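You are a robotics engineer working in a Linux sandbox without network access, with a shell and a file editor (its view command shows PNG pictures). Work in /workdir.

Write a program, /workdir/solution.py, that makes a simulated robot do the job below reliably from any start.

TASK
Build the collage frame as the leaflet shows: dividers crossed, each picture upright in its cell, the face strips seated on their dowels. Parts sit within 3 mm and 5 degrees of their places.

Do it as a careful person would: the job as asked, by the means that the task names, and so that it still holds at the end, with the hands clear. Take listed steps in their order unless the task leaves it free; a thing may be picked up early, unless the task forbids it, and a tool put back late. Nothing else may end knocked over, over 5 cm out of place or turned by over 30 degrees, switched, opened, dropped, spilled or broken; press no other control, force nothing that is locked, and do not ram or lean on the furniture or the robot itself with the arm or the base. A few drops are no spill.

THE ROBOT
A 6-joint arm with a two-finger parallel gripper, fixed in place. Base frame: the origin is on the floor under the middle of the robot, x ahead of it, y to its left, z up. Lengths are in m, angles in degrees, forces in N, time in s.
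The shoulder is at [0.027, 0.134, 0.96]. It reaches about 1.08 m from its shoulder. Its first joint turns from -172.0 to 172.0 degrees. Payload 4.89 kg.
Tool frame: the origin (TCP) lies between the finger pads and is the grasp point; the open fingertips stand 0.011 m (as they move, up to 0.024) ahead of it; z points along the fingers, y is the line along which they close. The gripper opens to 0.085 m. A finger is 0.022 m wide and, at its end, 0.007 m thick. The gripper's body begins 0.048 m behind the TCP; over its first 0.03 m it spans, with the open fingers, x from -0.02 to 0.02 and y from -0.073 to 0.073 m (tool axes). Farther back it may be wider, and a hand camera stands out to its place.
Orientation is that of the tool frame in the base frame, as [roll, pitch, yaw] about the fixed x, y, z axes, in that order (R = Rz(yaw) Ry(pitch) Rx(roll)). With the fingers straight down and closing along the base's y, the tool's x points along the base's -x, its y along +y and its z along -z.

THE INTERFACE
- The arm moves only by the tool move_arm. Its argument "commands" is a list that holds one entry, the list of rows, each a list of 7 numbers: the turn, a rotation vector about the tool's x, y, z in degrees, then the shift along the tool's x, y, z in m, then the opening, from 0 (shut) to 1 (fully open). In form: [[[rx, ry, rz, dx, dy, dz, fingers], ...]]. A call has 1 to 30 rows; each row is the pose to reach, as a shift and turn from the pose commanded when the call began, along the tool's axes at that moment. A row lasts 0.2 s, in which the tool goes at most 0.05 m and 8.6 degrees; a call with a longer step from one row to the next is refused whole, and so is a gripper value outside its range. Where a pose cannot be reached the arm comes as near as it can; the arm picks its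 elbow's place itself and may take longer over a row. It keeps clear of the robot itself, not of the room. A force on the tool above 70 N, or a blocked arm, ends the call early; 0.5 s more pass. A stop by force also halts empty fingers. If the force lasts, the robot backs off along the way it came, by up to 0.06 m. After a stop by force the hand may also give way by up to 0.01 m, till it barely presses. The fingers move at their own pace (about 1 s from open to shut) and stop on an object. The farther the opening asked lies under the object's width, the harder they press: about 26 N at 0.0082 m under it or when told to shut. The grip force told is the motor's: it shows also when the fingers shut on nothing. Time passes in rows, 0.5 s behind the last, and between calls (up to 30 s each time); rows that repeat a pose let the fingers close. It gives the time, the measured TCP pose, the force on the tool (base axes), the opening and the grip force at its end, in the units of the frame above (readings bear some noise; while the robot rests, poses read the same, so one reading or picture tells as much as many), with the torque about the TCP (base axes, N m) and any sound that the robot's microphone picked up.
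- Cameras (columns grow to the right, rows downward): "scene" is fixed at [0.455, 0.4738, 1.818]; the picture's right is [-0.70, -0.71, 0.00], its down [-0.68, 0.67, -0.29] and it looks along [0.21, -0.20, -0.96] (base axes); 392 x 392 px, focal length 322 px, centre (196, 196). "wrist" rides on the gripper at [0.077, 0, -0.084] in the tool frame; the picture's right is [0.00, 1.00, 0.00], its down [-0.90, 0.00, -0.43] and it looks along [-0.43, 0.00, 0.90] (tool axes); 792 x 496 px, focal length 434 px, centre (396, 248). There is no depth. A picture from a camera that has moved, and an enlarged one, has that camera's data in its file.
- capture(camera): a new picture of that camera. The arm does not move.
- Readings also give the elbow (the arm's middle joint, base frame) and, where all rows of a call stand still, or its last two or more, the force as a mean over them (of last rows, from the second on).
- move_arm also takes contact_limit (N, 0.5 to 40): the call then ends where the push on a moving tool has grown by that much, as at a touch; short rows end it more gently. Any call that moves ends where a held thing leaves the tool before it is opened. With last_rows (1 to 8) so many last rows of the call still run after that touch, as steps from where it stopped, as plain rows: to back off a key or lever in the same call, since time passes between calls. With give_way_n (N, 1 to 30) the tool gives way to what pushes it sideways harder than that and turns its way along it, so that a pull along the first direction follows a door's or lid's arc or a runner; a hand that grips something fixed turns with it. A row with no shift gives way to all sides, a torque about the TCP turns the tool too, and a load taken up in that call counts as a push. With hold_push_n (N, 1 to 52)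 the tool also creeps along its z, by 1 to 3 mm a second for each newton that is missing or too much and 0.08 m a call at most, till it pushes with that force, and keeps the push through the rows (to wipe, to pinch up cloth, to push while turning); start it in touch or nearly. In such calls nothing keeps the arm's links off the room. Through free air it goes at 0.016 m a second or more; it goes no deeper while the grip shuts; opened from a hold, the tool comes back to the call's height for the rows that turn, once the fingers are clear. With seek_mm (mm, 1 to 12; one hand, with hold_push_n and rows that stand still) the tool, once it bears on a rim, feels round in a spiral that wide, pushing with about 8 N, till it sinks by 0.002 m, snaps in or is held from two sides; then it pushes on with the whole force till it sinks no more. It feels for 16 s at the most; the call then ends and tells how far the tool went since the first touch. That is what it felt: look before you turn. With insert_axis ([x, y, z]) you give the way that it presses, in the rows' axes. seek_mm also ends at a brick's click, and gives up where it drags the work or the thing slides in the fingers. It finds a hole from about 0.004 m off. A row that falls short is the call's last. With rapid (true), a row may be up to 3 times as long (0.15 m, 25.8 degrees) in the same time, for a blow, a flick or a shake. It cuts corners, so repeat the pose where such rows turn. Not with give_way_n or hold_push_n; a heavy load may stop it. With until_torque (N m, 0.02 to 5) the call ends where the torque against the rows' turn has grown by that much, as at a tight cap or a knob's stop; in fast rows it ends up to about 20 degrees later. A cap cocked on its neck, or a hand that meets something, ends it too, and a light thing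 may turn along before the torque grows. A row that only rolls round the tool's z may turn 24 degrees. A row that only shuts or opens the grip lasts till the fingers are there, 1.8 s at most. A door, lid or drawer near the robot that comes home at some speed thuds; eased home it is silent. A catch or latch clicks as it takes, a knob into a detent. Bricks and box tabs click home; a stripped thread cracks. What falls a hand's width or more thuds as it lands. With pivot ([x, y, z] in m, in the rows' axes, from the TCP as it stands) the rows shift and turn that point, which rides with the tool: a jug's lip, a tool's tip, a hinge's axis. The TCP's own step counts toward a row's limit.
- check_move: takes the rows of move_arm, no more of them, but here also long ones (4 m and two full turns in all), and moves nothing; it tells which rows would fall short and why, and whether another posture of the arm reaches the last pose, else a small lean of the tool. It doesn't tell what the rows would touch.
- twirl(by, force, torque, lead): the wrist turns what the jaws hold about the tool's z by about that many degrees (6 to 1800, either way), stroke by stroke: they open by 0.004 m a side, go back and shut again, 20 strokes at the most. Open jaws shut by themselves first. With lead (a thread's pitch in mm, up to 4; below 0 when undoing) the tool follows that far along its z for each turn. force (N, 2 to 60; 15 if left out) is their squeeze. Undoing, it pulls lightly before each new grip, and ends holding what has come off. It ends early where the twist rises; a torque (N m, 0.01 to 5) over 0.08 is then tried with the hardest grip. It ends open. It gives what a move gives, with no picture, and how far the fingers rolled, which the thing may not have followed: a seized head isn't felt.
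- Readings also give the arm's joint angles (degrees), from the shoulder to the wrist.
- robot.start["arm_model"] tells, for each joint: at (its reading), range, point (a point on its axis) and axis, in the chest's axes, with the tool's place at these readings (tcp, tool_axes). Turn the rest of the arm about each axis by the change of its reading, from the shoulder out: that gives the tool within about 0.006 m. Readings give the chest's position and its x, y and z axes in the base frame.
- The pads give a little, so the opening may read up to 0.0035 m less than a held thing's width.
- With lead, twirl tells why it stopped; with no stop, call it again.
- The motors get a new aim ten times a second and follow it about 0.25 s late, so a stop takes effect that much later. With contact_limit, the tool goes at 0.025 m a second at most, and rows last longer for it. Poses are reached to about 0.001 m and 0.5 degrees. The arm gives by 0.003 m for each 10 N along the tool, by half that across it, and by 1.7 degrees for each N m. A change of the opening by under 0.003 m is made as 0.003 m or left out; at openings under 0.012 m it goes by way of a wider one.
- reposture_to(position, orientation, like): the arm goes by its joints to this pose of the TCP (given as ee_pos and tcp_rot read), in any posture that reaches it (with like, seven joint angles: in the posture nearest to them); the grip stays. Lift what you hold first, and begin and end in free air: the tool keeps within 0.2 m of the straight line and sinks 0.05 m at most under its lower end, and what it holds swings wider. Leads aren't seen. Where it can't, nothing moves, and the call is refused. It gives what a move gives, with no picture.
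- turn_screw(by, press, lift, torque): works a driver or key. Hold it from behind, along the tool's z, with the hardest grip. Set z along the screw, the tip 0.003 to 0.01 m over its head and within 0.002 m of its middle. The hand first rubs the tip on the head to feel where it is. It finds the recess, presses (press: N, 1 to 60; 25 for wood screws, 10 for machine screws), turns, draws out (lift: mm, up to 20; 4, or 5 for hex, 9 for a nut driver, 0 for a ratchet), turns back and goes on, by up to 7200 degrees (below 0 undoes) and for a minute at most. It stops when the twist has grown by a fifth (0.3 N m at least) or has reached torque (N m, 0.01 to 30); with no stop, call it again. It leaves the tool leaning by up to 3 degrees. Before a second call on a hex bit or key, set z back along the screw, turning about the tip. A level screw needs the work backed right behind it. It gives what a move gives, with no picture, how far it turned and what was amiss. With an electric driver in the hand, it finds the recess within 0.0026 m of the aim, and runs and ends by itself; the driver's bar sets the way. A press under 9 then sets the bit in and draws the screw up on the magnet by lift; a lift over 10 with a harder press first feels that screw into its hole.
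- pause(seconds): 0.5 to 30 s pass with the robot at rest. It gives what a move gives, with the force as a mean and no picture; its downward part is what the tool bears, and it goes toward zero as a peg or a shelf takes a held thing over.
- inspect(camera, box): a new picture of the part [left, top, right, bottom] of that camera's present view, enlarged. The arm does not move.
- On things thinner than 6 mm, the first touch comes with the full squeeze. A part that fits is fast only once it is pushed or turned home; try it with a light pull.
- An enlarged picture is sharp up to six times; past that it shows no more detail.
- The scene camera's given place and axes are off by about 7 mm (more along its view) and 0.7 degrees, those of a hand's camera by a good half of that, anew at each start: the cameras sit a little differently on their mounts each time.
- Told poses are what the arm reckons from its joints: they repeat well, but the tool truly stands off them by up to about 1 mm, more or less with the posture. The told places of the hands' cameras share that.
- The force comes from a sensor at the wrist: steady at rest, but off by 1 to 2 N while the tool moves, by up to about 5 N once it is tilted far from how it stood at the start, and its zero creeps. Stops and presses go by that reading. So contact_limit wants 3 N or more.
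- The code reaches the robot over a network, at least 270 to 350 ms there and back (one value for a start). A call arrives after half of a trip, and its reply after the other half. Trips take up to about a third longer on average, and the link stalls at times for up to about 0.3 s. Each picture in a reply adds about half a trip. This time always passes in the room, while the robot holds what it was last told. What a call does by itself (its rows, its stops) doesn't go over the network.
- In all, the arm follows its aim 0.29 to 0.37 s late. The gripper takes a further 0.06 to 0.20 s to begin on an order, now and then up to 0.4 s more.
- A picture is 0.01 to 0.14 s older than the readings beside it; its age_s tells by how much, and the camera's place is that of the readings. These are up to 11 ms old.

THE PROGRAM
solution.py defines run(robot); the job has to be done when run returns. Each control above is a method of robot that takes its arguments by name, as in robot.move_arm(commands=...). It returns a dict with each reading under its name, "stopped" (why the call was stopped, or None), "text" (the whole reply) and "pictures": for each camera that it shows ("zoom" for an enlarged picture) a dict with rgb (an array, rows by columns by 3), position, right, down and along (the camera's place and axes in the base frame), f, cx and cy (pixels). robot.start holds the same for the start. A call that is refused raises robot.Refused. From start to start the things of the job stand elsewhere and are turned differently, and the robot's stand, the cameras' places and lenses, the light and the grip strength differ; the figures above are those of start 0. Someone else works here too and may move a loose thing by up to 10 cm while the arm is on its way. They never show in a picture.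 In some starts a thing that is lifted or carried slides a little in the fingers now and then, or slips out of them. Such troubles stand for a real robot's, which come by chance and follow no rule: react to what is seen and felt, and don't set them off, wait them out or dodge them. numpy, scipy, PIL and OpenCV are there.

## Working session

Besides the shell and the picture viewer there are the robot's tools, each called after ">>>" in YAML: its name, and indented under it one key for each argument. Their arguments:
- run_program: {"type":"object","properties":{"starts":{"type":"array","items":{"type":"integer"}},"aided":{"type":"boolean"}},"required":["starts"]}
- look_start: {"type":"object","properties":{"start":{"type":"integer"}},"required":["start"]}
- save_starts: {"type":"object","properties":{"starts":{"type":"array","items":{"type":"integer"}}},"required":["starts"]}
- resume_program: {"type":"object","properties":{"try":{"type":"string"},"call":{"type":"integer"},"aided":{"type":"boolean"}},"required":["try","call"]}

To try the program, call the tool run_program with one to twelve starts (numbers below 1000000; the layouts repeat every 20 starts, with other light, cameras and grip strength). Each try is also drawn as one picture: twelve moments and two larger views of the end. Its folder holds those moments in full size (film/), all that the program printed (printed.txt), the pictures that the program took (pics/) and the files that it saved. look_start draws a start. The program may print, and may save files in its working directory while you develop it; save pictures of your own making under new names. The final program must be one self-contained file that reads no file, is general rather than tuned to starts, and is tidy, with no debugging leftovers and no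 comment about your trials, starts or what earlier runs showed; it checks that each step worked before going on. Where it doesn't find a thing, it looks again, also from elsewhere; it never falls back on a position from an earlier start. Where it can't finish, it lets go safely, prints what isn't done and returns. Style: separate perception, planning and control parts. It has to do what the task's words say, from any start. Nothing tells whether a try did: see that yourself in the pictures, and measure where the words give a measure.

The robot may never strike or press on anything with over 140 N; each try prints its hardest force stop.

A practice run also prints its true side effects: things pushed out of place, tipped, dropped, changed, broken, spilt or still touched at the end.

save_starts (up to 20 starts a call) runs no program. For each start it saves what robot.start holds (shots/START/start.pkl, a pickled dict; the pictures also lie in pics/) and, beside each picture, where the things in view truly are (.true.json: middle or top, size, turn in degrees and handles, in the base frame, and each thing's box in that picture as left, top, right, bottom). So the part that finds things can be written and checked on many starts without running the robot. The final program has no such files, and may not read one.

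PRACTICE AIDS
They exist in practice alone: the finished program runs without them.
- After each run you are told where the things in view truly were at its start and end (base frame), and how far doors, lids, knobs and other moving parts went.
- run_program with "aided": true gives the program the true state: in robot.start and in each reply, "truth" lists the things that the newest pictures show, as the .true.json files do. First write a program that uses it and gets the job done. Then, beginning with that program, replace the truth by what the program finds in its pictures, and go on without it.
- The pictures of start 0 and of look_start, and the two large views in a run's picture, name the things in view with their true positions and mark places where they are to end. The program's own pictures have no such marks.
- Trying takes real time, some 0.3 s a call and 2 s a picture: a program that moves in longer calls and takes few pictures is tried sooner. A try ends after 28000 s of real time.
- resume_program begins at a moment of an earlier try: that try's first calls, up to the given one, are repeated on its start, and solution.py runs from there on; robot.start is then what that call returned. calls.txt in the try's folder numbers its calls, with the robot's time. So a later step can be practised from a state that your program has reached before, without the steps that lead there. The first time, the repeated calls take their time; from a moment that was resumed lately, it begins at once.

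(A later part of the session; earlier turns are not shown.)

```bash
cd /workdir/dev && cat p3c_find.py p3d_track.py
```

```text
# ======================================================================================
# Perception: finding the loose parts
# ======================================================================================

CELL = 2 * MM
GOOD_FIT, SURE_FIT = 0.58, 0.85


def top_view(views, layer, bench, level, without=None):
    """A layer of the views, averaged on a level plane of the bench; known parts are left out."""
    x, y = np.meshgrid(np.arange(*BENCH_X, CELL), np.arange(*BENCH_Y, CELL))
    points = apply(bench.case, np.stack([x, y, np.full_like(x, level)], -1))
    known = [solid for part in bench.parts(without) for solid in part.solids]
    total, weight = np.zeros(x.shape, np.float32), np.zeros(x.shape, np.float32)
    for view in views:
        pixels = view.project(points)
        seen = sample(view.clear * (1 - view.silhouette(known, grow=2)), pixels)
        total += seen * sample(cv2.blur(getattr(view, layer), (2, 2)), pixels)
        weight += seen
    return total / np.maximum(weight, 1.0)


def bench_pose(bench, pixel, level, heading):
    x, y = np.array([BENCH_X[0], BENCH_Y[0]]) + np.asarray(pixel) * CELL
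    return bench.case @ shift(x, y, level) @ turn(Z, heading)


def bar_seeds(image, length, width, flank, count):
    """The best places of a dark bar in a top view, each as (strength, pixel, heading)."""
    side = int(np.hypot(*image.shape))
    long, wide, far = int(length / CELL), max(int(width / CELL), 2), int(flank / CELL)
    found = []
    for heading in np.arange(0, 180, 2.0):
        matrix = cv2.getRotationMatrix2D((image.shape[1] / 2, image.shape[0] / 2), heading, 1.0)
        matrix[:, 2] += (side - np.array(image.shape[::-1])) / 2
        turned = cv2.warpAffine(image, matrix, (side, side))
        inside, beyond = cv2.blur(turned, (long | 1, wide | 1)), cv2.blur(turned, (7, wide | 1))
        score = (inside - 0.4 * (np.roll(inside, far, 0) + np.roll(inside, -far, 0))
                 - 0.1 * (np.roll(beyond, long // 2 + 7, 1) + np.roll(beyond, -long // 2 - 7, 1)))
        for _ in range(count):
            _, strength, _, (column, row) = cv2.minMaxLoc(score)
            if strength < 0.25:
                break
            found.append((strength, cv2.invertAffineTransform(matrix) @ (column, row, 1), heading))
            score[max(row - far, 0):row + far, max(column - long // 2, 0):column + long // 2] = 0
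    seeds = []
    for seed in sorted(found, key=lambda s: -s[0]):
        offsets = [((seed[1] - pixel) @ [1, 1j] * np.exp(-1j * np.radians(heading)), seed[2] - heading)
                   for _, pixel, heading in seeds]
        if not any(abs(o.real) < long / 2 and abs(o.imag) < far and abs(np.sin(np.radians(a))) < 0.4 for o, a in offsets):
            seeds.append(seed)
    return seeds[:count]


def marks_support(views, kind, p, others):
    """Evidence for a bar's way up: light through its notches, or its gilt bead and its dowels in sight."""
    if kind.family == "divider":
        points = np.array([(x + dx * MM, 0, kind.notch_side * z * MM)
                           for x in kind.marks for dx in both(0.8) for z in (2.5, 3.5, 4.5, 5.5)])
    else:
        reach = kind.size[0] / 2 - 0.03
        points = [(x, (BEAD[0] + 0.4) * MM, (BEAD[1] + 0.5) * MM) for x in np.linspace(-reach, reach, 40)]
        points = np.array(points + [(x, DOWEL_Y * MM, z * MM) for x in kind.marks for z in np.linspace(-17, -12, 8)])
    support = 0.0
    for view in views:
        eye, world = apply(inverse(p), view.eye), apply(p, points)
        seen = view.shows(world) & ~hidden(view.eye, world, others, until=0.98)
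        if kind.family == "divider":
            seen &= ~hidden(eye, points, kind.shape.solids, margin=0.6 * MM, until=np.inf)
            support += 1.5 * np.sum(1 - 2 * sample(view.darkness, view.project(world))[seen])
        else:
            seen &= ~hidden(eye, points, kind.shape.solids[:2], margin=0.2 * MM)
            support += np.sum(2.5 * sample(cv2.dilate(view.gold, np.ones((3, 3))), view.project(world))[seen] - 1)
    return support


def facing(views, kind, p, most):
    """Those views that show the most of a part at p, the nearer ones first."""
    points = apply(p, kind.shape.outline[::5])
    shares = [view.shows(points).mean() / np.sqrt(np.linalg.norm(view.eye - p[:3, 3])) for view in views]
    return [views[k] for k in np.argsort(shares)[::-1][:most] if shares[k] > 0.25]


def settled(part, supports):
    """1 if the part touches what it lies on, less if it floats or is sunk in."""
    rest = supports.clearance(apply(part.pose, part.kind.shape.outline))
    return ramp(abs(rest), 6 * MM, 2 * MM)


ACROSS = twists(y=spread(12, 1.5), z=spread(12, 2), yaw=spread(3, 0.75))
ALONG = twists(x=spread(24, 1.5))
CLOSER = twists(y=spread(2, 1), z=spread(2, 1), roll=spread(12, 6), pitch=spread(4, 1), yaw=spread(0.5, 0.5))
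STANCES = {"divider": [turn(X, roll) for roll in (0, 78, 102)],
           "strip": [turn(Z, way) @ turn(X, roll) for way in (0, 180) for roll in (0, 35, -25, -47, 90, 180, -147)]}


def judge_bar(views, kind, guess, others, reaches=(2.5, 1.2, 0.6)):
    """Fits a divider or strip. Returns (merit, pose)."""
    fit = fit_shape(views, kind.shape, "dark", guess, leeway(5, 4, 4, 8, 3, 3), reaches, others)
    ways = [fit.pose, fit.pose @ turn(X, 180)] if kind.family == "divider" else [fit.pose]
    marks = [np.clip(marks_support(views, kind, p, others) / max(len(fit.hits), 100), -0.3, 0.3) + 0.01 * p[2, 2]
             for p in ways]
    return fit.quality * min(fit.matched / 60, 1.0) + 0.6 * max(marks), ways[np.argmax(marks)]


def fit_bar(views, kind, seed, others, supports):
    """The best pose of a divider or strip near the seed, however it lies. Returns (merit, pose)."""
    views, rough, found = facing(views, kind, seed, 6), [], []
    for stance in STANCES[kind.family]:
        p = search_shape(views[:4], kind.shape, "dark", seed @ stance, (ACROSS, ALONG, CLOSER), others, inverse(stance))
        rough.append(judge_bar(views[:4], kind, p, others, (2.5,)))
    for merit, p in sorted(rough, key=lambda r: -r[0])[:3]:
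        if merit > 0.25:
            p = search_shape(views, kind.shape, "dark", p, (ALONG, CLOSER), others)
            merit, p = judge_bar(views, kind, p, others)
        found.append((merit * (0.5 + 0.5 * settled(Part(kind, p), supports)), p))
    return max(found, key=lambda r: r[0])


def overlap(a, b):
    """Whether two parts are taken to fill the same space."""
    line = np.outer(np.linspace(-0.45, 0.45, 19), a.kind.size * X)
    local = np.abs(apply(inverse(b.pose) @ a.pose, line))
    return np.mean(np.all(local < b.kind.size / 2 + [0, 2.5 * MM, 2.5 * MM], 1)) > 0.3


def find_bars(views, bench):
    """Adds those of the missing dividers and strips that the views show to the bench's loose parts."""
    searches = {"strip": ((-3, -14), 0.016, 0.028, 0.025), "divider": ((-13, -25, 2), 0.004, 0.016, 0.0)}
    for family, (levels, width, flank, mitre) in searches.items():
        for _ in range(2):
            wanted = [place.kind for place in bench.missing() if place.kind.family == family]
            others, supports, fits = bench.solids(), bench.supports(), []
            for level in levels if wanted else ():
                image = top_view(views, "darkness", bench, level * MM)
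                for kind in dict.fromkeys(wanted):
                    for _, pixel, heading in bar_seeds(image, kind.size[0] - mitre, width, flank, len(wanted) + 2):
                        seed = bench_pose(bench, pixel, level * MM, heading)
                        if not any(k is kind and m > SURE_FIT and overlap(Part(kind, seed), Part(kind, p)) for m, p, k in fits):
                            fits.append((*fit_bar(views, kind, seed, others, supports), kind))
            taken = bench.parts()
            for merit, p, kind in sorted(fits, key=lambda f: -f[0]):
                part = Part(kind, p, merit=merit)
                if merit > GOOD_FIT and not any(overlap(part, other) for other in taken):
                    taken.append(part)
                    if kind in wanted:
                        wanted.remove(kind)
                        bench.loose.append(part)


def skyline_contrast(views, p, skyline):
    """How much paler the face of a block at p is above this skyline than below it, in the best view."""
    x = np.linspace(-24, 24, 25)
    y = np.interp(x, *np.transpose(skyline))
    gap_y = 3.2 * np.hypot(1, np.gradient(y, x))
    points = apply(p, np.array([np.column_stack([x, y + s * gap_y, np.full_like(x, 9)]) for s in both(1)]) * MM)
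    best = 0.0
    for view in views:
        seen = view.shows(points).all(0)
        if seen.sum() > 14 and unit(view.eye - p[:3, 3]) @ p[:3, 2] > 0.3:
            below, above = sample(view.colour, view.project(points)).min(-1)[:, seen]
            best = max(best, np.mean(np.clip((above - below) / (above + 20), -0.2, 0.35)))
    return best


def block_hue(views, p):
    """The hue (degrees) and brightness of a block's most colourful patches, or None if it has none."""
    grid = np.array(list(itertools.product(np.linspace(-0.9, 0.9, 11), repeat=3)))
    points = apply(p, grid / np.abs(grid).max(1, keepdims=True).clip(0.1) * 0.92 * BLOCK.size / 2)
    colours = np.vstack([sample(view.colour, view.project(points))[view.shows(points)] for view in views])
    hue, saturation, value = cv2.cvtColor(colours[None].astype(np.float32) / 255, cv2.COLOR_RGB2HSV)[0].T
    strong = (saturation > 0.22) & (value > 0.08)
    if strong.sum() < 0.25 * len(hue) or strong.sum() < 50:
        return None
    strong &= saturation >= np.median(saturation[strong])
    middle = np.angle(np.mean(np.exp(1j * np.radians(hue[strong]))), deg=True)
    return middle + np.median((hue[strong] - middle + 180) % 360 - 180), np.percentile(value[strong], 60)


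def read_block(views, p):
    """Tells which picture a block at p is and turns the pose to fit it. Returns (part, doubt) or None."""
    colour = block_hue(views, p)
    if colour is None:
        return None
    turns = [p @ flip for flip in (np.eye(4), turn(Z, 180), turn(X, 180), turn(Y, 180))]
    readings = []
    for picture in PICTURES:
        doubt = abs((colour[0] - picture.hue + 180) % 360 - 180) / 12
        if picture.name in ("orange", "brown"):
            doubt += ramp(colour[1], 0.35, 0.6) if picture.name == "brown" else ramp(colour[1], 0.6, 0.35)
        if doubt < 3:
            contrasts = [skyline_contrast(views, q, picture.skyline) for q in turns]
            facing = [max(unit(view.eye - q[:3, 3]) @ q[:3, 2] for view in views) for q in turns]
            way = np.argmax(contrasts) if max(contrasts) > 0.07 else np.argmin(facing)
            readings.append((Part(BLOCK, turns[way], picture), doubt - 5 * max(contrasts)))
    return min(readings, key=lambda r: r[1], default=None)


def block_seeds(image, count):
    """The best places of a block in a top view of vivid colours, each as (pixel, heading)."""
    image = closed(image, 0.016 / CELL)
    grid = np.arange(-22, 23) * CELL
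    headings, scores = np.arange(0, 180, 10), []
    for heading in headings:
        local = (grid + 1j * grid[:, None]) * np.exp(-1j * np.radians(heading))
        beyond = np.maximum(np.abs(local.real) - BLOCK.size[0] / 2, np.abs(local.imag) - BLOCK.size[1] / 2)
        inside, ring = beyond < 0, (beyond > 3 * MM) & (beyond < 9 * MM)
        scores.append(cv2.filter2D(image, -1, inside / inside.sum() - 0.6 * ring / ring.sum()))
    best, way = np.max(scores, 0), np.argmax(scores, 0)
    for _ in range(count):
        _, strength, _, pixel = cv2.minMaxLoc(best)
        if strength > 0.12:
            yield pixel, headings[way[pixel[::-1]]]
            cv2.circle(best, pixel, int(0.035 / CELL), 0.0, -1)


def fit_block(views, seed, others, supports):
    """The best pose of a block near the seed, lying flat or else standing on a side. Returns (merit, pose)."""
    views = facing(views, BLOCK, seed, 6)
    slack, found = leeway(8, 8, 4, 9, 9, 12), []
    flat = [turn(Z, heading) for heading in (0, -15, 15, 90)]
    aside = [shift(x * MM, y * MM) @ turn(Z, heading) for x, y in ((9, 0), (-9, 0), (0, 9), (0, -9)) for heading in (0, 90)]
    upended = [turn(Z, heading) @ stance for heading in range(0, 180, 30)
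               for stance in (shift(z=0.013) @ turn(X, 90), shift(z=0.019) @ turn(Y, 90))]
    for stances in (flat, aside + [turn(Z, 45), turn(Z, -45)], upended):
        rough = [fit_shape(views[:4], BLOCK.shape, "colour", seed @ stance, slack, (9, 6, 3, 2), others) for stance in stances]
        for fit in sorted(rough, key=lambda f: f.quality)[-2:]:
            fit = fit_shape(views, BLOCK.shape, "colour", fit.pose, slack, (5, 2.5, 1.2, 0.6), others)
            rest = settled(Part(BLOCK, fit.pose), supports)
            found.append((fit.quality * min(fit.matched / 60, 1.0) * (0.5 + 0.5 * rest), fit.pose))
        if not 0.2 < max(merit for merit, _ in found) < GOOD_FIT + 0.15:
            break
    return max(found, key=lambda f: f[0])


def find_blocks(views, bench):
    """Adds those of the missing picture blocks that the views show to the bench's loose parts."""
    wanted = [place.picture for place in bench.missing() if place.picture]
    if not wanted:
        return
    others, supports, readings = bench.solids(), bench.supports(), []
    for pixel, heading in block_seeds(top_view(views, "vivid", bench, MAT + 14 * MM), len(wanted) + 8):
        seed = bench_pose(bench, pixel, MAT + 8 * MM, heading)
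        rises = (0, 10, 21) if supports.clearance(apply(seed, BLOCK.shape.outline)) < -4 * MM else (0,)
        merit, p = max((fit_block(views, raised(seed, rise * MM), others, supports) for rise in rises), key=lambda f: f[0])
        reading = read_block(views, p) if merit > GOOD_FIT - 0.08 else None
        if reading:
            readings.append((reading[1] - 4 * merit, replace(reading[0], merit=merit)))
    for doubt, part in sorted(readings, key=lambda r: r[0]):
        if doubt < -1.5 and part.picture in wanted and not any(overlap(part, other) for other in bench.parts()):
            wanted.remove(part.picture)
            bench.loose.append(part)


# ======================================================================================
# Perception: checking on known things
# ======================================================================================

NEARBY = (twists(x=spread(6, 1), y=spread(6, 1), yaw=spread(3, 1)), twists(x=spread(2, 1), z=spread(4, 1), pitch=spread(3, 1)))


def style_of(kind):
    return "colour" if kind is BLOCK else "dark"


def find_again(views, part, bench):
    """The part as close views show it at about its known place, however it lies now; None if it is not there."""
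    others, supports = bench.solids(part), bench.supports(part)
    seed = shift(*part.pose[:3, 3]) @ turn(Z, heading_of(part.pose[:3, 0]))
    if part.kind is BLOCK:
        fit = fit_shape(views, BLOCK.shape, "colour", search_shape(views, BLOCK.shape, "colour", part.pose, NEARBY, others),
                        leeway(3, 3, 3, 5, 5, 5), others=others)
        merit, p = (fit.quality, fit.pose) if fit.quality > GOOD_FIT + 0.1 else fit_block(views, seed, others, supports)
        reading = read_block(views, p) if merit > GOOD_FIT - 0.08 else None
        return reading and replace(reading[0], merit=merit)
    merit, p = judge_bar(views, part.kind, search_shape(views, part.kind.shape, "dark", part.pose, NEARBY, others), others)
    if merit < SURE_FIT:
        merit, p = max((merit, p), fit_bar(views, part.kind, seed, others, supports), key=lambda r: r[0])
    return replace(part, pose=p, merit=merit) if merit > GOOD_FIT else None


def track_part(view, part, others):
    """Fits a part that is expected to lie where it was, to one more view."""
    return fit_shape([view], part.kind.shape, style_of(part.kind), part.pose, leeway(1, 1, 0.4, 0.5, 0.5, 0.7), others=others)


def track_held(view, held):
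    """Fits the part in the fingers, where it may have slid and swivelled between the pads."""
    shape, style, about = held.kind.shape, style_of(held.kind), inverse(held.pose)
    guess, reaches = view.tool @ held.pose, (2, 1, 0.5, 0.3)
    if held.kind.family == "divider":   # seen edge-on, it shows neither its depth nor its swivel
        p = search_shape([view], shape, style, guess, [twists(x=spread(14, 0.5), y=spread(1, 0.5))], about=about)
        return fit_shape([view], shape, style, p, leeway(3, 0.5, 0.02, 0.1, 0.02, 0.5), reaches[1:], about=about)
    slack = leeway(3, 0.5, 1.5, 0.5, 2, 0.5)
    best = fit_shape([view], shape, style, guess, slack, reaches, about=about)
    if best.quality < SURE_FIT:
        grid = twists(x=spread(12, 1), z=spread(8, 2), pitch=spread(8, 2))
        for pitch in (0, -14, 14, -28, 28):
            p = search_shape([view], shape, style, guess @ about @ turn(Y, pitch) @ held.pose, [grid], about=about)
            fit = fit_shape([view], shape, style, p, slack, reaches, about=about)
            best = fit if fit.quality > best.quality + 0.06 else best
    return best


def track_seated(views, part, others):
    """Fits a part that has been let go in its place, where it may have stuck on the way down."""
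    shape, style, slack = part.kind.shape, style_of(part.kind), leeway(1, 1, 2, 2, 2, 1)
    grid = twists(z=np.arange(0, 10.1, 1), pitch=spread(6, 0.75), roll=spread(12, 3) if part.kind is BLOCK else (0,))
    home, raised_up = (fit_shape(views, shape, style, p, slack, (1.5, 1.0, 0.6), others)
                       for p in (part.pose, search_shape(views, shape, style, part.pose, [grid], others)))
    return raised_up if raised_up.quality > home.quality + 0.05 else home


def track_case(views, case, others):
    """Fits the case, which lies loose between its corner stops."""
    return fit_shape(views, CASE, "light", case, leeway(1.5, 1.5, 1, 0.15, 0.15, 0.7), (2.5, 1.2, 0.6, 0.4), others)
```

```bash
cd /workdir/dev && cat p4_kin.py p4b_route.py p4c_grasp.py p5_arm.py
```

```text
# ======================================================================================
# Planning: reach, clearance, viewpoints and routes
# ======================================================================================

class Kinematics:
    """Closed-form kinematics of the arm, with its lengths taken from the robot's own model."""

    def __init__(self, start):
        model = start["arm_model"]
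        real = [0, 1, 3, 4, 5, 6]
        points = np.array(model["point"])[real] + start["chest position"]
        axes = np.array(model["axis"])[real]
        tcp = np.array(model["tcp"]) + start["chest position"]
        side = unit(axes[1])
        in_plane = points - np.outer((points - points[0]) @ side, side)
        self.base = points[0]
        self.offset = (points[5] - points[0]) @ side
        self.upper = np.linalg.norm(in_plane[2] - in_plane[1])
        self.fore = np.linalg.norm(in_plane[3] - in_plane[2])
        self.link = (points[5] - points[4]) @ -axes[4]
        self.hand = (tcp - points[4]) @ axes[5]
        self.limits = np.array(model["range"])[real] + [4.0, -4.0]
        self.limits[2, 0] = 14.0

    def joints(self, tool):
        """Joint angles (degrees) of the elbow-up posture, or None out of reach."""
        x, z = tool[:3, 0], tool[:3, 2]
        wrist = tool[:3, 3] - self.hand * z - self.base
        radius = np.hypot(wrist[0], wrist[1])
        if radius < self.offset + 0.12:
            return None
        pan = np.arctan2(wrist[1], wrist[0]) - np.arcsin(self.offset / radius)
        out, side = np.array([np.cos(pan), np.sin(pan), 0.0]), np.array([-np.sin(pan), np.cos(pan), 0.0])
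        if abs(z @ side) > 0.93:
            return None
        link = unit(np.cross(z, side))
        reach, height = (wrist - self.link * link) @ out, (wrist - self.link * link)[2]
        cosine = (reach ** 2 + height ** 2 - self.upper ** 2 - self.fore ** 2) / (2 * self.upper * self.fore)
        if abs(cosine) > 1.0:
            return None
        elbow = np.arccos(cosine)
        lift = np.arctan2(reach, height) - np.arctan2(self.fore * np.sin(elbow), self.upper + self.fore * cosine)
        bend = lift + elbow + np.arctan2(link[2], link @ out)
        roll = np.arctan2(-x @ np.cross(z, link), -x @ link)
        angles = np.degrees([pan, lift, elbow, bend, np.arccos(z @ side), roll])
        inside = np.all(angles >= self.limits[:, 0]) and np.all(angles <= self.limits[:, 1])
        return angles if inside else None

    def forward(self, angles):
        """The tool's pose, and the middles of the arm's bulky joints near the hand."""
        pan, lift, elbow, bend, swing, roll = np.radians(angles)
        out, side = np.array([np.cos(pan), np.sin(pan), 0.0]), np.array([-np.sin(pan), np.cos(pan), 0.0])
        forearm_end = (self.base + self.upper * (np.sin(lift) * out + np.cos(lift) * Z)
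                       + self.fore * (np.sin(lift + elbow) * out + np.cos(lift + elbow) * Z))
        rise = bend - lift - elbow
        link = np.cos(rise) * out + np.sin(rise) * Z
        z = np.cos(swing) * side + np.sin(swing) * np.cross(side, link)
        x = -np.cos(roll) * link - np.sin(roll) * np.cross(z, link)
        corner = forearm_end + self.offset * side
        wrist = corner + self.link * link
        tool = pose(np.column_stack([x, np.cross(z, x), z]), wrist + self.hand * z)
        return tool, np.array([forearm_end, corner, wrist, wrist + 0.07 * z])


@lru_cache(maxsize=None)
def hand_outline(millimetres):
    """Points along the hand's edges at this opening, in the tool's axes."""
    return np.vstack([Shape(finger_solids(millimetres * MM)).outline, Shape(PALM, spacing=12 * MM).outline])


def hand_points(width, held=None):
    points = hand_outline(int(round(width / MM)))
    return points if held is None else np.vstack([points, apply(held.pose, held.kind.shape.outline)])


WRIST_BALL = 0.06 * unit(np.array([d for d in itertools.product((-1, 0, 1), repeat=3) if any(d)]))
SIGHT_TILT = 15.5       # degrees between the fingers and the middle of the camera's unobstructed field
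TRAVEL_HEIGHT = 0.028   # of the lowest point of hand and load, above the case's rim
APPROACH = 0.04         # the last, guarded stretch of the way to a part
RELEASE = 0.008         # how much wider than a part the fingers open to let go of it


class Planner:
    """Finds poses and routes that the arm can reach without touching anything."""

    def __init__(self, start, optics, bench):
        self.kinematics, self.optics, self.bench = Kinematics(start), optics, bench

    def room(self, tool, points, obstacles, enough=0.01):
        """The clearance of these points of the tool, and of the wrist; -1 out of reach."""
        angles = self.kinematics.joints(tool)
        if angles is None:
            return -1.0
        wrist = (self.kinematics.forward(angles)[1][:, None] + WRIST_BALL).reshape(-1, 3)
        return min(obstacles.clearance(apply(tool, points), enough), obstacles.clearance(wrist, enough))

    def viewpoint(self, point, distance, heading, tilt):
        """A free pose that looks at the point, as nearly as may be from the side asked for."""
        obstacles, hand = self.bench.obstacles(), hand_points(FULL_OPENING)
        changes = itertools.product(range(-180, 180, 15), range(-12, 49, 6), (0, 0.04, 0.08))
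        for swing, lean, back in sorted(changes, key=lambda c: abs(c[0]) / 4 + abs(c[1]) + 300 * c[2]):
            tool = hand_turn(heading + swing, tilt + lean - SIGHT_TILT)
            sight = self.optics.mount[:3, 3] + (distance + back) * turn(Y, -SIGHT_TILT)[:3, 2]
            tool[:3, 3] = point - tool[:3, :3] @ sight
            if self.room(tool, hand, obstacles, 0.03) >= 0.03 and self.kinematics.joints(shift(0.01) @ tool) is not None:
                return tool
        return None

    def aloft(self, tool, points):
        """The pose straight above, at which it is safe to travel."""
        return raised(tool, max(self.bench.case[2, 3] + TRAVEL_HEIGHT - apply(tool, points)[:, 2].min(), 0.0))

    def sweep(self, a, b):
        """Poses along a straight line, turning the way that the joints allow; None if out of reach."""
        first, last = self.kinematics.joints(a), self.kinematics.joints(b)
        if first is None or last is None:
            return None
        for count in range(int(gap(a, b)[0] / 0.035) + 1, 200):
            path = [pose(self.kinematics.forward(first + (last - first) * share)[0][:3, :3], blend(a, b, share)[:3, 3])
                    for share in np.linspace(0, 1, count + 1)]
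            if max(gap(p, q)[1] for p, q in zip(path, path[1:])) < 7.5:
                return path[1:]
        return None

    def route(self, start, goal, points):
        """Poses that lead up, across and down to the goal; None if there is no way."""
        obstacles, up, over = self.bench.obstacles(), self.aloft(start, points), self.aloft(goal, points)
        middle = self.sweep(up, over)
        if middle is None:
            return None
        middle = middle[(len(middle) - 1) // 2]
        for back, rise in ((0, 0), (0, 0.03), (0.08, 0), (0.08, 0.04), (0.16, 0.03), (0.16, 0.1), (0.05, 0.2)):
            via = self.aloft(shift(-back, 0, rise) @ middle, points)
            legs = [self.sweep(up, via), self.sweep(via, over)] if back or rise else [self.sweep(up, over)]
            if all(legs) and all(self.room(tool, points, obstacles, 0.004) >= 0.004 for leg in legs for tool in leg):
                return straight(start, up, 0.015) + sum(legs, []) + straight(over, goal, 0.02)
        return None


def straight(a, b, step):
    """Poses from a (left out) to b, this far apart."""
    distance, angle = gap(a, b)
    count = int(np.ceil(max(distance / step, angle / 6) - 1e-3))
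    return [blend(a, b, (k + 1) / count) for k in range(count)]


# ======================================================================================
# Planning: grasps
# ======================================================================================

@dataclass(frozen=True)
class Handling:
    """How one family of parts is held and put in (mm)."""

    depths: tuple       # of the fingertips below the part's top, the best first
    plays: tuple        # between each pad and the part on the way down
    end_in_view: float  # where its end should be along the tool's x, for the hand camera to see it
    hover: float        # above its seat, while it is lined up
    aside: float        # outward of its seat, while it is measured
    let_go: float       # the most that it may be above its seat when the fingers open


HANDLING = {"divider": Handling((10, 8, 6), (6, 3.5, 2), 70, 17, 12, 2),
            "block": Handling((7, 5.5), (8, 5, 3), 70, 21, 0, 10),
            "strip": Handling((12.5, 11), (7, 4, 2.5), 86, 21, 33, 4)}
PLAIN_GRASP = 6.0       # a grasp that costs more is only used to put the part down for a better one
TOPPLE_TILT = 28        # degrees above level, at which a divider standing on a pad falls over
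PITCHES = (0, 8, -8, 16, -16, 25, -25, 35, 45, 60)
SIDE_DEPTHS = {"divider": (3.0, 2.4), "block": (12, 8), "strip": (20, 17)}

# How a part may be let go on its way to upright, the best first. It falls onto the nearest face from there.
STOPOVERS = {"divider": [turn(X, roll) for roll in (0, 90, -90, 135, -135)],
             "block": [np.eye(4)] + [turn(axis, way * tilt) for tilt in (15, 30, 90, 100) for axis in (X, Y) for way in both(1)],
             "strip": [turn(X, roll) for roll in (0, 12, -12, 24, -24, 32, 40, 90, 104, 110, 115, 180)]}


@dataclass
class Grasp:
    hold: np.ndarray    # the tool in the part's axes
    width: float
    opening: float
    cost: float


def make_hold(kind, inward, closing, depth, offset, pitch):
    """The tool's pose in the part's axes, with the fingertips this deep under the face that they pass."""
    along = np.cross(closing, inward)
    tips = pose(np.column_stack([along, closing, inward]), offset * along + (depth - abs(inward @ kind.size) / 2) * inward)
    return tips @ turn(Y, pitch) @ shift(z=-fingertip(abs(closing @ kind.size)))


def lowest_axis(p):
    """That of a part's axes which points down the most."""
    return min((X, -X, Y, -Y, Z, -Z), key=lambda axis: p[2, :3] @ axis)


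def grasps(kind, inward, centred=False):
    """The ways to take a part with the fingers pointing about along one of its axes, the best first."""
    handling, found = HANDLING[kind.family], []
    depths = handling.depths if inward[2] else SIDE_DEPTHS[kind.family]
    for closing in (X, -X, Y, -Y, Z, -Z):
        width, length = abs(closing @ kind.size), abs(np.cross(closing, inward) @ kind.size)
        if closing @ inward or width > 0.06:
            continue
        best = max(length / 2 - handling.end_in_view * MM, 0.0) * (inward[2] < 0)
        offsets = [x for x in best + spread(0.12, 0.008) if abs(x) < max(length / 2 - 0.012, MM)]
        for (deep, depth), (tight, play), offset, pitch in itertools.product(
                enumerate(depths), enumerate(handling.plays), (0, -0.004, 0.004) if centred else offsets, (0,) if centred else PITCHES):
            cost = deep + 1.2 * tight + abs(pitch) / 5 + max(offset - best, 4 * (best - offset)) / 0.016
            found.append((cost, closing, depth * MM, offset, pitch, width, width + 2 * play * MM))
    for cost, closing, depth, offset, pitch, width, opening in sorted(found, key=lambda g: g[0]):
        yield Grasp(make_hold(kind, inward, closing, depth, offset, pitch), width, opening, cost)


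def seats_of(place):
    return [place.seat, place.seat @ turn(Z, 180)] if place.kind.family == "divider" else [place.seat]


class GraspPlanner(Planner):
    """Chooses how to take a part, and how to bring it to its place."""

    def can_hold(self, p, grasp, obstacles, margin=1.5 * MM):
        """Whether the hand has room at a part at p, and on the last stretch of the way there."""
        tool, hand = p @ grasp.hold, hand_points(grasp.opening)
        return (self.room(tool, hand, obstacles) >= margin and self.room(tool, hand_points(grasp.width), obstacles) > 0
                and self.room(tool @ shift(z=-APPROACH), hand, obstacles) >= margin
                and self.kinematics.joints(shift(0.004, 0, 0.06) @ tool) is not None)

    def release_height(self, kind, seat, hold, width, obstacles):
        """The least height above its seat at which the hand has room with this part; None if it is too high."""
        tool = self.bench.case @ seat @ hold
        hand = np.vstack([hand_points(width), hand_points(width + RELEASE)])
        if self.kinematics.joints(shift(0.004, 0, 0.06) @ tool) is None:
            return None
        heights = np.arange(0, HANDLING[kind.family].let_go + 0.1, 0.5) * MM
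        if self.room(raised(tool, heights[-1]), hand, obstacles) < 0.6 * MM:
            return None
        return next(h for h in heights if self.room(raised(tool, h), hand, obstacles) >= 0.6 * MM)

    def direct_grasp(self, part, place, obstacles):
        """(grasp, seat) to bring the part straight to its place, or None."""
        best, least = None, PLAIN_GRASP
        if lean_of(part.pose[:3, 2]) > 55:
            return None
        for grasp in itertools.takewhile(lambda g: g.cost < least, grasps(part.kind, -Z)):
            if not self.can_hold(part.pose, grasp, obstacles):
                continue
            tight = 3 - min(self.room(part.pose @ grasp.hold, hand_points(grasp.opening), obstacles) / MM, 3)
            for seat in seats_of(place):
                height = self.release_height(part.kind, seat, grasp.hold, grasp.width, obstacles)
                if height is not None:
                    rolls = [self.kinematics.joints(p @ grasp.hold)[5] for p in (part.pose, self.bench.case @ seat)]
                    cost = grasp.cost + tight + 0.1 * height / MM + np.abs(rolls).sum() / 400
                    if cost < least:
                        best, least = (grasp, seat), cost
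        return best

    def free_spots(self, part, stance, obstacles):
        """Poses in this stance, for a strip on the rails and else on the mat, with room around; the nearest first."""
        kind, on_rails = part.kind, part.kind.family == "strip"
        body = np.vstack([solid.corners for solid in kind.shape.solids[:2 if on_rails else None]])
        stance = raised(stance, (RAIL_TOP if on_rails else MAT) - apply(stance, body)[:, 2].min())
        if on_rails:
            spots = [shift(0, y * MM) @ turn(Z, way) @ stance for y in range(200, 385, 12) for way in (0, 180)]
        else:
            spots = [shift(x * MM, y * MM) @ turn(Z, way) @ stance for way in range(0, 360, 45)
                     for x in range(-165, 76, 24) for y in range(-390, 391, 30)]
            spots = [p for p in spots if np.all(np.abs(apply(p, body)[:, :2] + (0.035, 0)) < (0.155, 0.42))]
        spots = [self.bench.case @ spot for spot in spots]
        spots.sort(key=lambda p: np.linalg.norm(p[:3, 3] - part.pose[:3, 3]) + np.abs(p[:3, 0] - part.pose[:3, 0]).sum() / 20)
        room = 0.004 if on_rails else 0.012
        return [p for p in spots if obstacles.clearance(apply(p, kind.shape.outline) + room * Z, room) > 0.95 * room]

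    def parking(self, part, place, grasp, spots, obstacles):
        """One of the spots at which the part can be let go with this grasp, and taken well again; or None."""
        grasp = replace(grasp, opening=grasp.width + RELEASE)
        for drop in (0.0, 2 * MM, 4 * MM) if spots and lean_of(spots[0][:3, 2]) > 1 else (0.0,):
            for p in itertools.islice((p for p in spots[:150] if self.can_hold(raised(p, drop), grasp, obstacles, 0.6 * MM)), 30):
                if lean_of(p[:3, 2]) > 1 or self.direct_grasp(replace(part, pose=p), place, obstacles):
                    return raised(p, drop)
        return None

    def detour(self, part, place, obstacles):
        """(grasp, spot) to put the part down in a better stance or where there is more room; or None."""
        kind = part.kind
        options = list(grasps(kind, lowest_axis(part.pose)))
        possible = lru_cache(None)(lambda k: self.can_hold(part.pose, options[k], obstacles, 0.6 * MM))
        for stance in (s for s in STOPOVERS[kind.family] if lean_of(s[:3, 2]) < lean_of(part.pose[:3, 2]) + 20):
            lowest = apply(stance, kind.shape.corners)[:, 2].min() - (0.016 if kind.family == "strip" else 0.003)
            clear = (k for k, g in enumerate(options) if lean_of(-(stance @ g.hold)[:3, 2]) < 74
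                     and apply(stance @ g.hold, hand_points(g.width))[:, 2].min() > lowest and possible(k))
            chosen = [options[k] for k in itertools.islice(clear, 0, 24, 3)]
            spots = self.free_spots(part, stance, obstacles) if chosen else []
            for grasp in chosen:
                spot = self.parking(part, place, grasp, spots, obstacles)
                if spot is not None:
                    return grasp, spot
        return None

    def edge_grasp(self, part, obstacles):
        """A grasp across the middle of a divider that lies flat, or None."""
        if part.kind.family != "divider" or not lowest_axis(part.pose)[1]:
            return None
        options = [g for g in grasps(part.kind, lowest_axis(part.pose), centred=True) if self.can_hold(part.pose, g, obstacles, 0.3 * MM)]
        return min(options, key=lambda g: g.cost + abs(self.kinematics.joints(part.pose @ g.hold)[5]) / 400, default=None)

    def upswing(self, held, point):
        """Poses above the point that swing the fingers up till a divider, held by its edges, would topple towards the palm.

        Its lower edge is then on the lower pad and ends up towards the fingertips."""
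        obstacles, points = self.bench.obstacles(), hand_points(0.024, held)
        outward, roll = heading_of(point - self.kinematics.base), -np.sign(held.pose[1, 2]) * (90 + TOPPLE_TILT)
        for height, swing in itertools.product(np.arange(0.17, 0.4, 0.02), (90, -90, 110, -110, 70, -70)):
            start = shift(*point + height * Z) @ hand_turn(outward + swing)
            path = [start @ turn(X, roll * share) for share in np.linspace(0, 1, 24)]
            if all(self.room(tool, points, obstacles, 0.02) >= 0.02 for tool in path):
                return path
        return None


# ======================================================================================
# Control: the arm
# ======================================================================================

class Mishap(Exception):
    """A step did not go as planned; it is worth looking again and trying anew."""


class Arm:
    """Moves the tool to poses in the base frame."""

    def __init__(self, robot):
        self.robot, self.opening = robot, FULL_OPENING
        self.note(robot.start)
        self.aim = self.tool    # the commanded pose, from which the rows count
        self.grip = None        # the width of what it holds

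    def note(self, reply):
        self.tool, self.width, self.force = told_tool(reply), reply["gripper_width"], np.array(reply["force"])

    def spans(self, width):
        """Whether the fingers stand as they would on a thing of this width."""
        return max(width - 5 * MM, 1.2 * MM) < self.width < width + 2.5 * MM

    def follow(self, path, **options):
        """Runs through the poses. Returns why it was stopped, or None."""
        for first in range(0, len(path), 30):
            stretch = path[first:first + 30]
            steps = [to_twist(inverse(self.aim) @ tool) for tool in stretch]
            rows = [np.r_[np.degrees(t[3:]), t[:3], self.opening / FULL_OPENING].tolist() for t in steps]
            try:
                reply = self.robot.move_arm(commands=[rows], **options)
            except self.robot.Refused as refusal:
                raise Mishap(f"a move was refused ({refusal})") from refusal
            self.note(reply)
            distance, angle = gap(stretch[-1], self.tool)
            astray = reply["stopped"] or distance > 1.5 * MM or angle > 0.8
            self.aim = blend(stretch[-1], self.tool, 1.0 if astray else 0.25)
            if self.grip and not self.spans(self.grip):
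                self.grip = None
                raise Mishap("the part slipped out of the fingers")
            if reply["stopped"]:
                return reply["stopped"]
        return None

    def move(self, goal, step=0.015):
        return self.follow(straight(self.aim, goal, step) + [goal])

    def feel(self, goal, limit=5.0, step=0.004):
        """Goes straight to the goal unless it touches something. Returns whether it was stopped."""
        return self.follow(straight(self.aim, goal, step) + [goal], contact_limit=limit) is not None

    def settle(self, goal):
        for _ in range(3):
            distance, angle = gap(self.tool, goal)
            if distance > 0.8 * MM or angle > 0.5:
                self.move(goal)

    def line_up(self, goal, misfit):
        """Comes down to the goal till misfit(tool) is about 1 or less. Returns whether it touched something.

        The arm moves in whole millimetres and half degrees. A small wobble on the way changes what is left over."""
        above = raised(goal, 0.009)
        for attempt in range(20):
            roll, pitch = turn(X, (-2.5, 2.5)[attempt % 2]), turn(Y, (1.7, -1.7)[attempt % 2])
            wobble = [above, above @ roll, above @ roll @ pitch, above @ pitch] if attempt else []
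            if self.follow(straight(self.aim, above, 0.005) + wobble + [above] + straight(above, goal, 0.003) + [goal], contact_limit=5.0):
                return True
            if misfit(self.tool) < 1 + attempt / 15:
                break
        return False

    def set_opening(self, width):
        self.opening, self.grip = float(np.clip(width, 0.0, FULL_OPENING)), None
        self.follow([self.aim] * (3 + int(abs(self.width - self.opening) / 0.015)))

    def close_on(self, width):
        """Shuts the fingers. Returns whether they hold a thing of this width."""
        self.set_opening(0.0)
        self.grip = width if self.spans(width) else None
        return self.grip is not None

    def picture(self):
        return self.robot.capture(camera="wrist")["pictures"]["wrist"]
```

```bash
cd /workdir/dev && cat p6_job.py p7_build.py
```

```text
# ======================================================================================
# Control: looking about
# ======================================================================================

BENCH_GUESS = shift(0.72, 0.17, 0.769)      # only tells where to look first
SEARCH = [(0.04, 0.0), (0.04, 0.25), (0.04, -0.25), (-0.12, 0.12), (-0.12, -0.12), (0.04, 0.5), (0.04, -0.5)]
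CALIBRATION = [(0.0, 0.13, 0.29, 0, 10), (0.08, 0.0, 0.27, 90, 20), (0.0, 0.0, 0.25, 160, 0), (0.0, 0.0, 0.23, 0, 32),
               (0.0, -0.13, 0.29, 0, 10), (-0.11, 0.0, 0.28, -100, 15)]
SURVEY = ([(-0.13, y, 0, 5) for y in (-0.38, -0.14, 0.14, 0.40)] + [(0.07, y, 0, 12) for y in (0.45, 0.22, -0.20, -0.40)]
          + [(x, y, heading, 15) for x, y, heading in ((-0.10, -0.42, -80), (0.0, -0.25, -80), (-0.12, -0.08, -80),
                                                       (-0.12, 0.12, 80), (0.0, 0.28, 80), (-0.10, 0.42, 80), (0.0, 0.52, 70))])
AROUND = [(-0.05, 0.0, 0, -5), (0.05, 0.0, 0, 25), (0.0, 0.06, 70, 22), (0.0, -0.06, -70, 22)]


class Scout:
    """Carries the hand camera about and keeps the picture of the bench up to date."""

    def __init__(self, robot):
        self.arm, self.optics, self.bench = Arm(robot), Optics(robot.start), Bench(BENCH_GUESS)
        self.planner = GraspPlanner(robot.start, self.optics, self.bench)
        self.held = None    # the part in the hand, with its pose in the tool's axes

    def travel(self, goal):
        points = hand_points(max(self.arm.width, self.arm.opening), self.held)
        path = self.planner.route(self.arm.aim, goal, points)
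        if path is None:
            raise Mishap("found no free way for the arm")
        stopped = self.arm.follow(path + [goal])
        if stopped:
            raise Mishap(f"the arm was stopped on its way ({stopped})")

    def look(self):
        return View(self.arm.picture(), self.optics, self.arm.tool, self.arm.width)

    def look_at(self, sights):
        """Views of (point, distance, heading, tilt), as far as they can be reached."""
        views = []
        for sight in sights:
            tool = self.planner.viewpoint(*sight)
            if tool is not None and self.planner.route(self.arm.aim, tool, hand_points(self.arm.opening)):
                self.travel(tool)
                views.append(self.look())
        return views

    def locate_case(self):
        """Finds the case and calibrates the hand camera on it."""
        for distance, (x, y) in itertools.product((0.5, 0.42), SEARCH):
            self.bench.case = BENCH_GUESS
            for view in self.look_at([(BENCH_GUESS[:3, 3] + (x, y, 0), distance, 0, 12)]):
                rough = find_case(view, BENCH_GUESS[2, 3])
                if rough is not None:
                    self.bench.case = rough
                    views = self.look_at([(apply(rough, (x, y, 0)), *sight) for x, y, *sight in CALIBRATION])
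                    case = calibrate(self.optics, views, rough)
                    if case is not None:
                        self.bench.case = case
                        return views
        raise Mishap("the frame's case was not found")

    def survey(self, swing=0):
        sights = [(apply(self.bench.case, (x, y, MAT)), 0.35, heading + swing, tilt) for x, y, heading, tilt in SURVEY]
        return self.look_at(sights)

    def take_stock(self, views):
        find_bars(views, self.bench)
        find_blocks(views, self.bench)

    def look_closely(self, p, distance=0.22):
        """Views of a part at p from two sides, with its length across the picture."""
        outward = heading_of(p[:3, 3] - self.planner.kinematics.base)
        heading = outward + (heading_of(p[:3, 0]) - outward) % 180 - 90
        return self.look_at([(p[:3, 3], distance, heading, tilt) for tilt in (-12, 32)])

    def search_around(self, point):
        """Looks anew at everything near a point, and for whatever is missing there."""
        outward = heading_of(point - self.planner.kinematics.base)
        views = self.look_at([(point + (x, y, 0), 0.3, outward + heading, tilt) for x, y, heading, tilt in AROUND])
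        for part in [part for part in self.bench.loose if np.linalg.norm(part.pose[:3, 3] - point) < 0.16]:
            self.update(part, find_again(facing(views, part.kind, part.pose, 4), part, self.bench))
        self.take_stock(views)

    def update(self, part, seen):
        """Replaces what was known of a part by what was seen of it, which may be nothing."""
        self.bench.loose = [other for other in self.bench.loose
                            if other is not part and not (seen and seen.picture and other.picture is seen.picture)]
        if seen:
            self.bench.loose.append(seen)

    def awkwardness(self, part):
        """What lies on the frame has to go first, and what has to be turned over goes last."""
        on_frame = np.all(np.abs(apply(inverse(self.bench.case), part.pose[:3, 3])[:2]) < (0.11, 0.13))
        return -1.0 if on_frame else lean_of(part.pose[:3, 2]) // 12 + (part.merit < SURE_FIT) / 2

    def find(self, place):
        """A part for this place, measured from close by. Looks further and further if need be."""
        for attempt in range(5):
            part = min(filter(place.takes, self.bench.loose), key=self.awkwardness, default=None)
            if part is None:
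                self.take_stock(self.survey(swing=25 * (attempt % 3 - 1)))
                continue
            seen = find_again(self.look_closely(part.pose), part, self.bench)
            self.update(part, seen)
            if seen and place.takes(seen):
                return seen
            self.search_around(part.pose[:3, 3])
        raise Mishap(f"no {place.name} was found")


# ======================================================================================
# Control: handling the parts
# ======================================================================================

# Where to aim (mm along and across the part, degrees) when it has not gone in at the first try.
NUDGES = [(0, 0, 0), (0, 0, 0), (0.4, 0, 0), (0, 0.3, 0), (0, -0.3, 0), (-0.4, 0, 0), (0, 0, 0.2), (0, 0, -0.2)]


def height_above(kind, p, seat):
    """How far the highest corner of a part at p is above where it would be in its seat."""
    return (apply(p, kind.shape.corners) - apply(seat, kind.shape.corners))[:, 2].max()


def misfit(kind, p, seat):
    """How far the underside of a part at p lies beside its seat, in units of what is good enough."""
    ends = np.array([(x, 0, -1) for x in both(1)]) * kind.size / 2
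    if kind.family == "strip":
        ends = np.array([(x, DOWEL_Y * MM, -(9 + DOWEL_LENGTH) * MM) for x in kind.marks])
    return np.max(np.abs(apply(inverse(seat) @ p, ends) - ends)[:, :2] / (0.3 * MM, 0.24 * MM))


class Handler(Scout):
    """Picks parts up, turns them over and puts them down."""

    def check_hold(self):
        """Measures how the part sits in the fingers. Returns the view."""
        view = self.look()
        fit = track_held(view, self.held)
        if fit.quality < 0.45:
            raise Mishap(f"the {self.held.name} is not in the fingers as it should be")
        self.held.pose = inverse(view.tool) @ fit.pose
        return view

    def check_lying(self, part):
        """Makes sure that the part still lies where it was seen, and measures it once more."""
        fit = track_part(self.look(), part, self.bench.solids(part))
        if fit.quality < 0.4 or gap(fit.pose, part.pose)[0] > 3 * MM:
            raise Mishap(f"the {part.name} has moved")
        part.pose = fit.pose

    def pick(self, part, grasp, deeper=0.0):
        arm = self.arm
        self.travel(part.pose @ grasp.hold @ shift(z=-APPROACH))
        arm.set_opening(grasp.opening)
        self.check_lying(part)
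        tool = part.pose @ grasp.hold
        arm.settle(tool @ shift(z=-APPROACH))
        if arm.feel(tool @ shift(z=deeper), limit=4.0) and gap(arm.tool, tool)[0] > 2 * MM:
            raise Mishap(f"the fingers met something on their way to the {part.name}")
        if not arm.close_on(grasp.width):
            raise Mishap(f"the fingers did not close on the {part.name}")
        self.bench.loose.remove(part)
        self.held = replace(part, pose=inverse(grasp.hold))
        arm.move(raised(arm.aim, 0.025), step=0.006)

    def release(self):
        """Lets go and draws the fingers back."""
        self.held = None
        self.arm.set_opening(min(self.arm.width + RELEASE, FULL_OPENING))
        self.arm.move(self.arm.aim @ shift(z=-0.03), step=0.008)

    def lower(self, spot, deeper=0.0):
        """Brings the held part down to this pose, or till it touches."""
        tool = spot @ inverse(self.held.pose)
        self.travel(raised(tool, 0.02))
        self.arm.feel(raised(tool, -deeper), limit=5.0, step=0.0025)

    def put_down(self, spot):
        part = self.held
        self.lower(spot, deeper=3 * MM if lean_of(spot[:3, 2]) < 1 else 0.0)
        self.bench.loose.append(replace(part, pose=self.arm.tool @ part.pose))
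        self.release()

    def parking(self, place):
        """A spot at which to put the held part down as it is held, if possible upright."""
        part, obstacles = replace(self.held, pose=self.arm.tool @ self.held.pose), self.bench.obstacles()
        grasp = Grasp(inverse(self.held.pose), self.arm.width, self.arm.width + RELEASE, 0.0)
        for stance in sorted(STOPOVERS[part.kind.family], key=lambda s: lean_of(-(s @ grasp.hold)[:3, 2]) // 30)[:3]:
            spot = self.planner.parking(part, place, grasp, self.planner.free_spots(part, stance, obstacles), obstacles)
            if spot is not None:
                return spot
        raise Mishap(f"found no room to put the {part.name} down")

    def stand_up(self, part, place, grasp):
        """Takes a flat divider by its edges, lets it topple onto a pad, grips its faces and stands it on the mat."""
        arm, kind = self.arm, part.kind
        self.pick(part, grasp, deeper=1.5 * MM)
        path = self.planner.upswing(self.held, apply(self.bench.case, (-0.1, 0.0, MAT)))
        if path is None:
            raise Mishap(f"found no room to turn the {part.name}")
        self.travel(path[0])
        arm.follow(path)
        for _ in range(2):
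            arm.set_opening(0.022)
            toppled = arm.close_on(kind.size[1])
            if toppled or not arm.spans(kind.size[2]):
                break
        arm.follow(path[::-1])
        if not toppled:
            arm.close_on(kind.size[2])
            raise Mishap(f"the {part.name} did not topple in the fingers")
        self.held.pose = inverse(make_hold(kind, -Z, Y, 0.013, 0.0, 0.0))
        self.lower(self.parking(place), deeper=4 * MM)
        arm.set_opening(kind.size[1] + RELEASE)
        arm.close_on(kind.size[1])
        self.bench.loose.append(replace(part, pose=arm.tool @ self.held.pose))
        self.release()

    def free_hand(self, place):
        """Puts down whatever is in the fingers, and takes the hand up."""
        if self.held and self.arm.grip:
            try:
                self.arm.move(raised(self.arm.aim, 0.02), step=0.006)
                self.put_down(self.parking(place))
            except Mishap:
                if self.arm.grip:
                    self.arm.feel(raised(self.arm.aim, self.bench.case[2, 3] + TABLE - self.arm.aim[2, 3]), step=0.005)
        self.release()
        self.arm.move(self.planner.aloft(self.arm.aim, hand_points(FULL_OPENING)))
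        self.arm.set_opening(FULL_OPENING)


# ======================================================================================
# Control: building
# ======================================================================================

TRIES = 9   # for each place; turning a part over takes some of them


class Builder(Handler):
    """Takes the parts one by one and puts them in their places."""

    def measure_case(self, views):
        in_hand = self.held.kind.shape.at(views[0].tool @ self.held.pose) if self.held else []
        fit = track_case(views, self.bench.case, [solid for part in self.bench.parts() for solid in part.solids] + in_hand)
        if fit.quality > 0.4:
            self.bench.case = fit.pose

    def level_on_rim(self, beside):
        """Presses the held divider on the rim beside its slots, which levels it and tells how deep it is held."""
        arm, on_rim = self.arm, raised(beside, -FLOOR)
        if not arm.feel(raised(on_rim, -0.005) @ inverse(self.held.pose), limit=7.0, step=0.0025):
            raise Mishap(f"the {self.held.name} did not meet the rim")
        self.held.pose = inverse(arm.tool) @ raised(arm.tool @ self.held.pose, (on_rim - arm.tool @ self.held.pose)[2, 3])
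        arm.move(raised(arm.aim, 0.01), step=0.005)

    def insert(self, place, seat):
        """Lines the held part up over its seat and lowers it in."""
        arm, kind, handling = self.arm, place.kind, HANDLING[place.kind.family]
        hover, aside = handling.hover * MM, shift(y=-handling.aside * MM)
        for x, y, yaw in NUDGES:
            self.travel(raised(self.bench.case @ seat @ aside, hover + 0.009) @ inverse(self.held.pose))
            if kind.family == "divider":
                self.level_on_rim(self.bench.case @ seat @ aside)
            self.measure_case([self.check_hold()])
            hold, target = inverse(self.held.pose), self.bench.case @ seat @ shift(x * MM, y * MM) @ turn(Z, yaw)
            release = self.planner.release_height(kind, seat, hold, arm.grip, self.bench.obstacles())
            if release is None:
                break
            if not arm.line_up(raised(target, hover) @ hold, lambda tool: misfit(kind, tool @ self.held.pose, target)):
                arm.feel(raised(arm.aim, release - hover), limit=6.0, step=0.002)
            if height_above(kind, arm.tool @ self.held.pose, target) < (handling.let_go + 1.5) * MM:
                return self.release()
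            arm.move(raised(arm.aim, hover + 0.009 - (arm.tool @ self.held.pose - target)[2, 3]), step=0.006)
        raise Mishap(f"the {place.name} did not go in")

    def press(self, place):
        """Pushes a part home with the shut fingers."""
        arm, kind, target = self.arm, place.kind, self.bench.target(place)
        spots = {"divider": [(x, 0) for x in both(0.055)], "block": [(0, 0)]}.get(kind.family)
        arm.set_opening(0.0)
        obstacles = self.bench.obstacles()
        for x, y in spots or [(x, DOWEL_Y * MM) for x in kind.marks]:
            top = shift(*apply(target, (x, y, kind.size[2] / 2)))
            tools = [top @ hand_turn(heading_of(target[:3, 0]) + way) @ shift(z=-fingertip(0)) for way in (0, 180, 90, 270)]
            tools = [tool for tool in tools if self.planner.room(raised(tool, 0.012), hand_points(0), obstacles) > 0]
            for tool in sorted(tools, key=lambda t: gap(t, arm.tool)[1])[:1]:
                self.travel(raised(tool, 0.018))
                arm.feel(raised(tool, -0.012), limit=12.0 if spots else 30.0, step=0.003)
                arm.move(raised(tool, 0.03))

    def seat_height(self, place):
        """Looks how far the part stands above its seat; infinite if it is not there."""
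        self.arm.set_opening(FULL_OPENING)
        views = self.look_closely(self.bench.target(place))
        self.measure_case(views)
        target = self.bench.target(place)
        fit = track_seated(views, Part(place.kind, target), self.bench.solids())
        beside = np.linalg.norm((fit.pose - target)[:2, 3])
        return height_above(place.kind, fit.pose, target) if fit.quality > 0.5 and beside < 2 * MM else np.inf

    def confirm(self, place):
        """Checks that the part is home, and presses it if it is not quite."""
        height = self.seat_height(place)
        if 1.2 * MM < height < 0.012:
            self.press(place)
            height = self.seat_height(place)
        place.filled = height < 2 * MM
        if not place.filled:
            self.bench.loose.append(Part(place.kind, self.bench.target(place), place.picture))
            raise Mishap(f"the {place.name} is not seated")

    def advance(self, place):
        """Gets a part into this place, or else into a stance from which that can be done."""
        self.arm.set_opening(FULL_OPENING)
        part = self.find(place)
        if any(np.less(gap(part.pose, self.bench.case @ seat), (2.5 * MM, 4)).all() for seat in seats_of(place)):
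            self.bench.loose.remove(part)
            return self.confirm(place)
        obstacles = self.bench.obstacles(part)
        if plan := self.planner.direct_grasp(part, place, obstacles):
            self.pick(part, plan[0])
            self.check_hold()
            self.insert(place, plan[1])
            self.confirm(place)
        elif grasp := self.planner.edge_grasp(part, obstacles):
            self.stand_up(part, place, grasp)
        elif plan := self.planner.detour(part, place, obstacles):
            self.pick(part, plan[0])
            self.put_down(plan[1])
        else:
            raise Mishap(f"found no way to take the {part.name}")

    def recover(self, place):
        """Frees the hand and looks at what has become of the things around it."""
        spot = self.arm.tool[:3, 3] + 0.02 * self.arm.tool[:3, 2]
        self.free_hand(place)
        self.search_around(np.r_[spot[:2], self.bench.case[2, 3] + FLOOR])

    def do_step(self, places):
        """Fills the places of one step of the leaflet. Returns whether they are all filled."""
        tries = dict.fromkeys(places, 0)

        def order(place):
            return tries[place] // 5, min(map(self.awkwardness, filter(place.takes, self.bench.loose)), default=99)

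        while waiting := [place for place in places if not place.filled and tries[place] < TRIES]:
            place = min(waiting, key=order)
            tries[place] += 1
            try:
                self.advance(place)
            except Mishap as mishap:
                print(f"{place.name}: {mishap}")
                with suppress(Mishap):
                    self.recover(place)
        return all(place.filled for place in places)

    def build(self):
        views = self.locate_case()
        self.take_stock(views + self.survey())
        for _, places in itertools.groupby(self.bench.places, key=lambda place: place.step):
            if not self.do_step(list(places)):
                break

    def finish(self):
        """Takes the hand well clear of the bench and tells what is left undone."""
        undone = [place for place in self.bench.places if not place.filled]
        with suppress(Mishap):
            self.free_hand(undone[0] if undone else None)
            self.travel(shift(*self.bench.case[:3, 3] + (-0.2, 0, 0.25)) @ hand_turn())
        print("Not done: " + ", ".join(place.name for place in undone) if undone else "The frame is built.")


def run(robot):
    builder = Builder(robot)
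    try:
        builder.build()
    except Mishap as mishap:
        print(mishap)
    finally:
        builder.finish()
```

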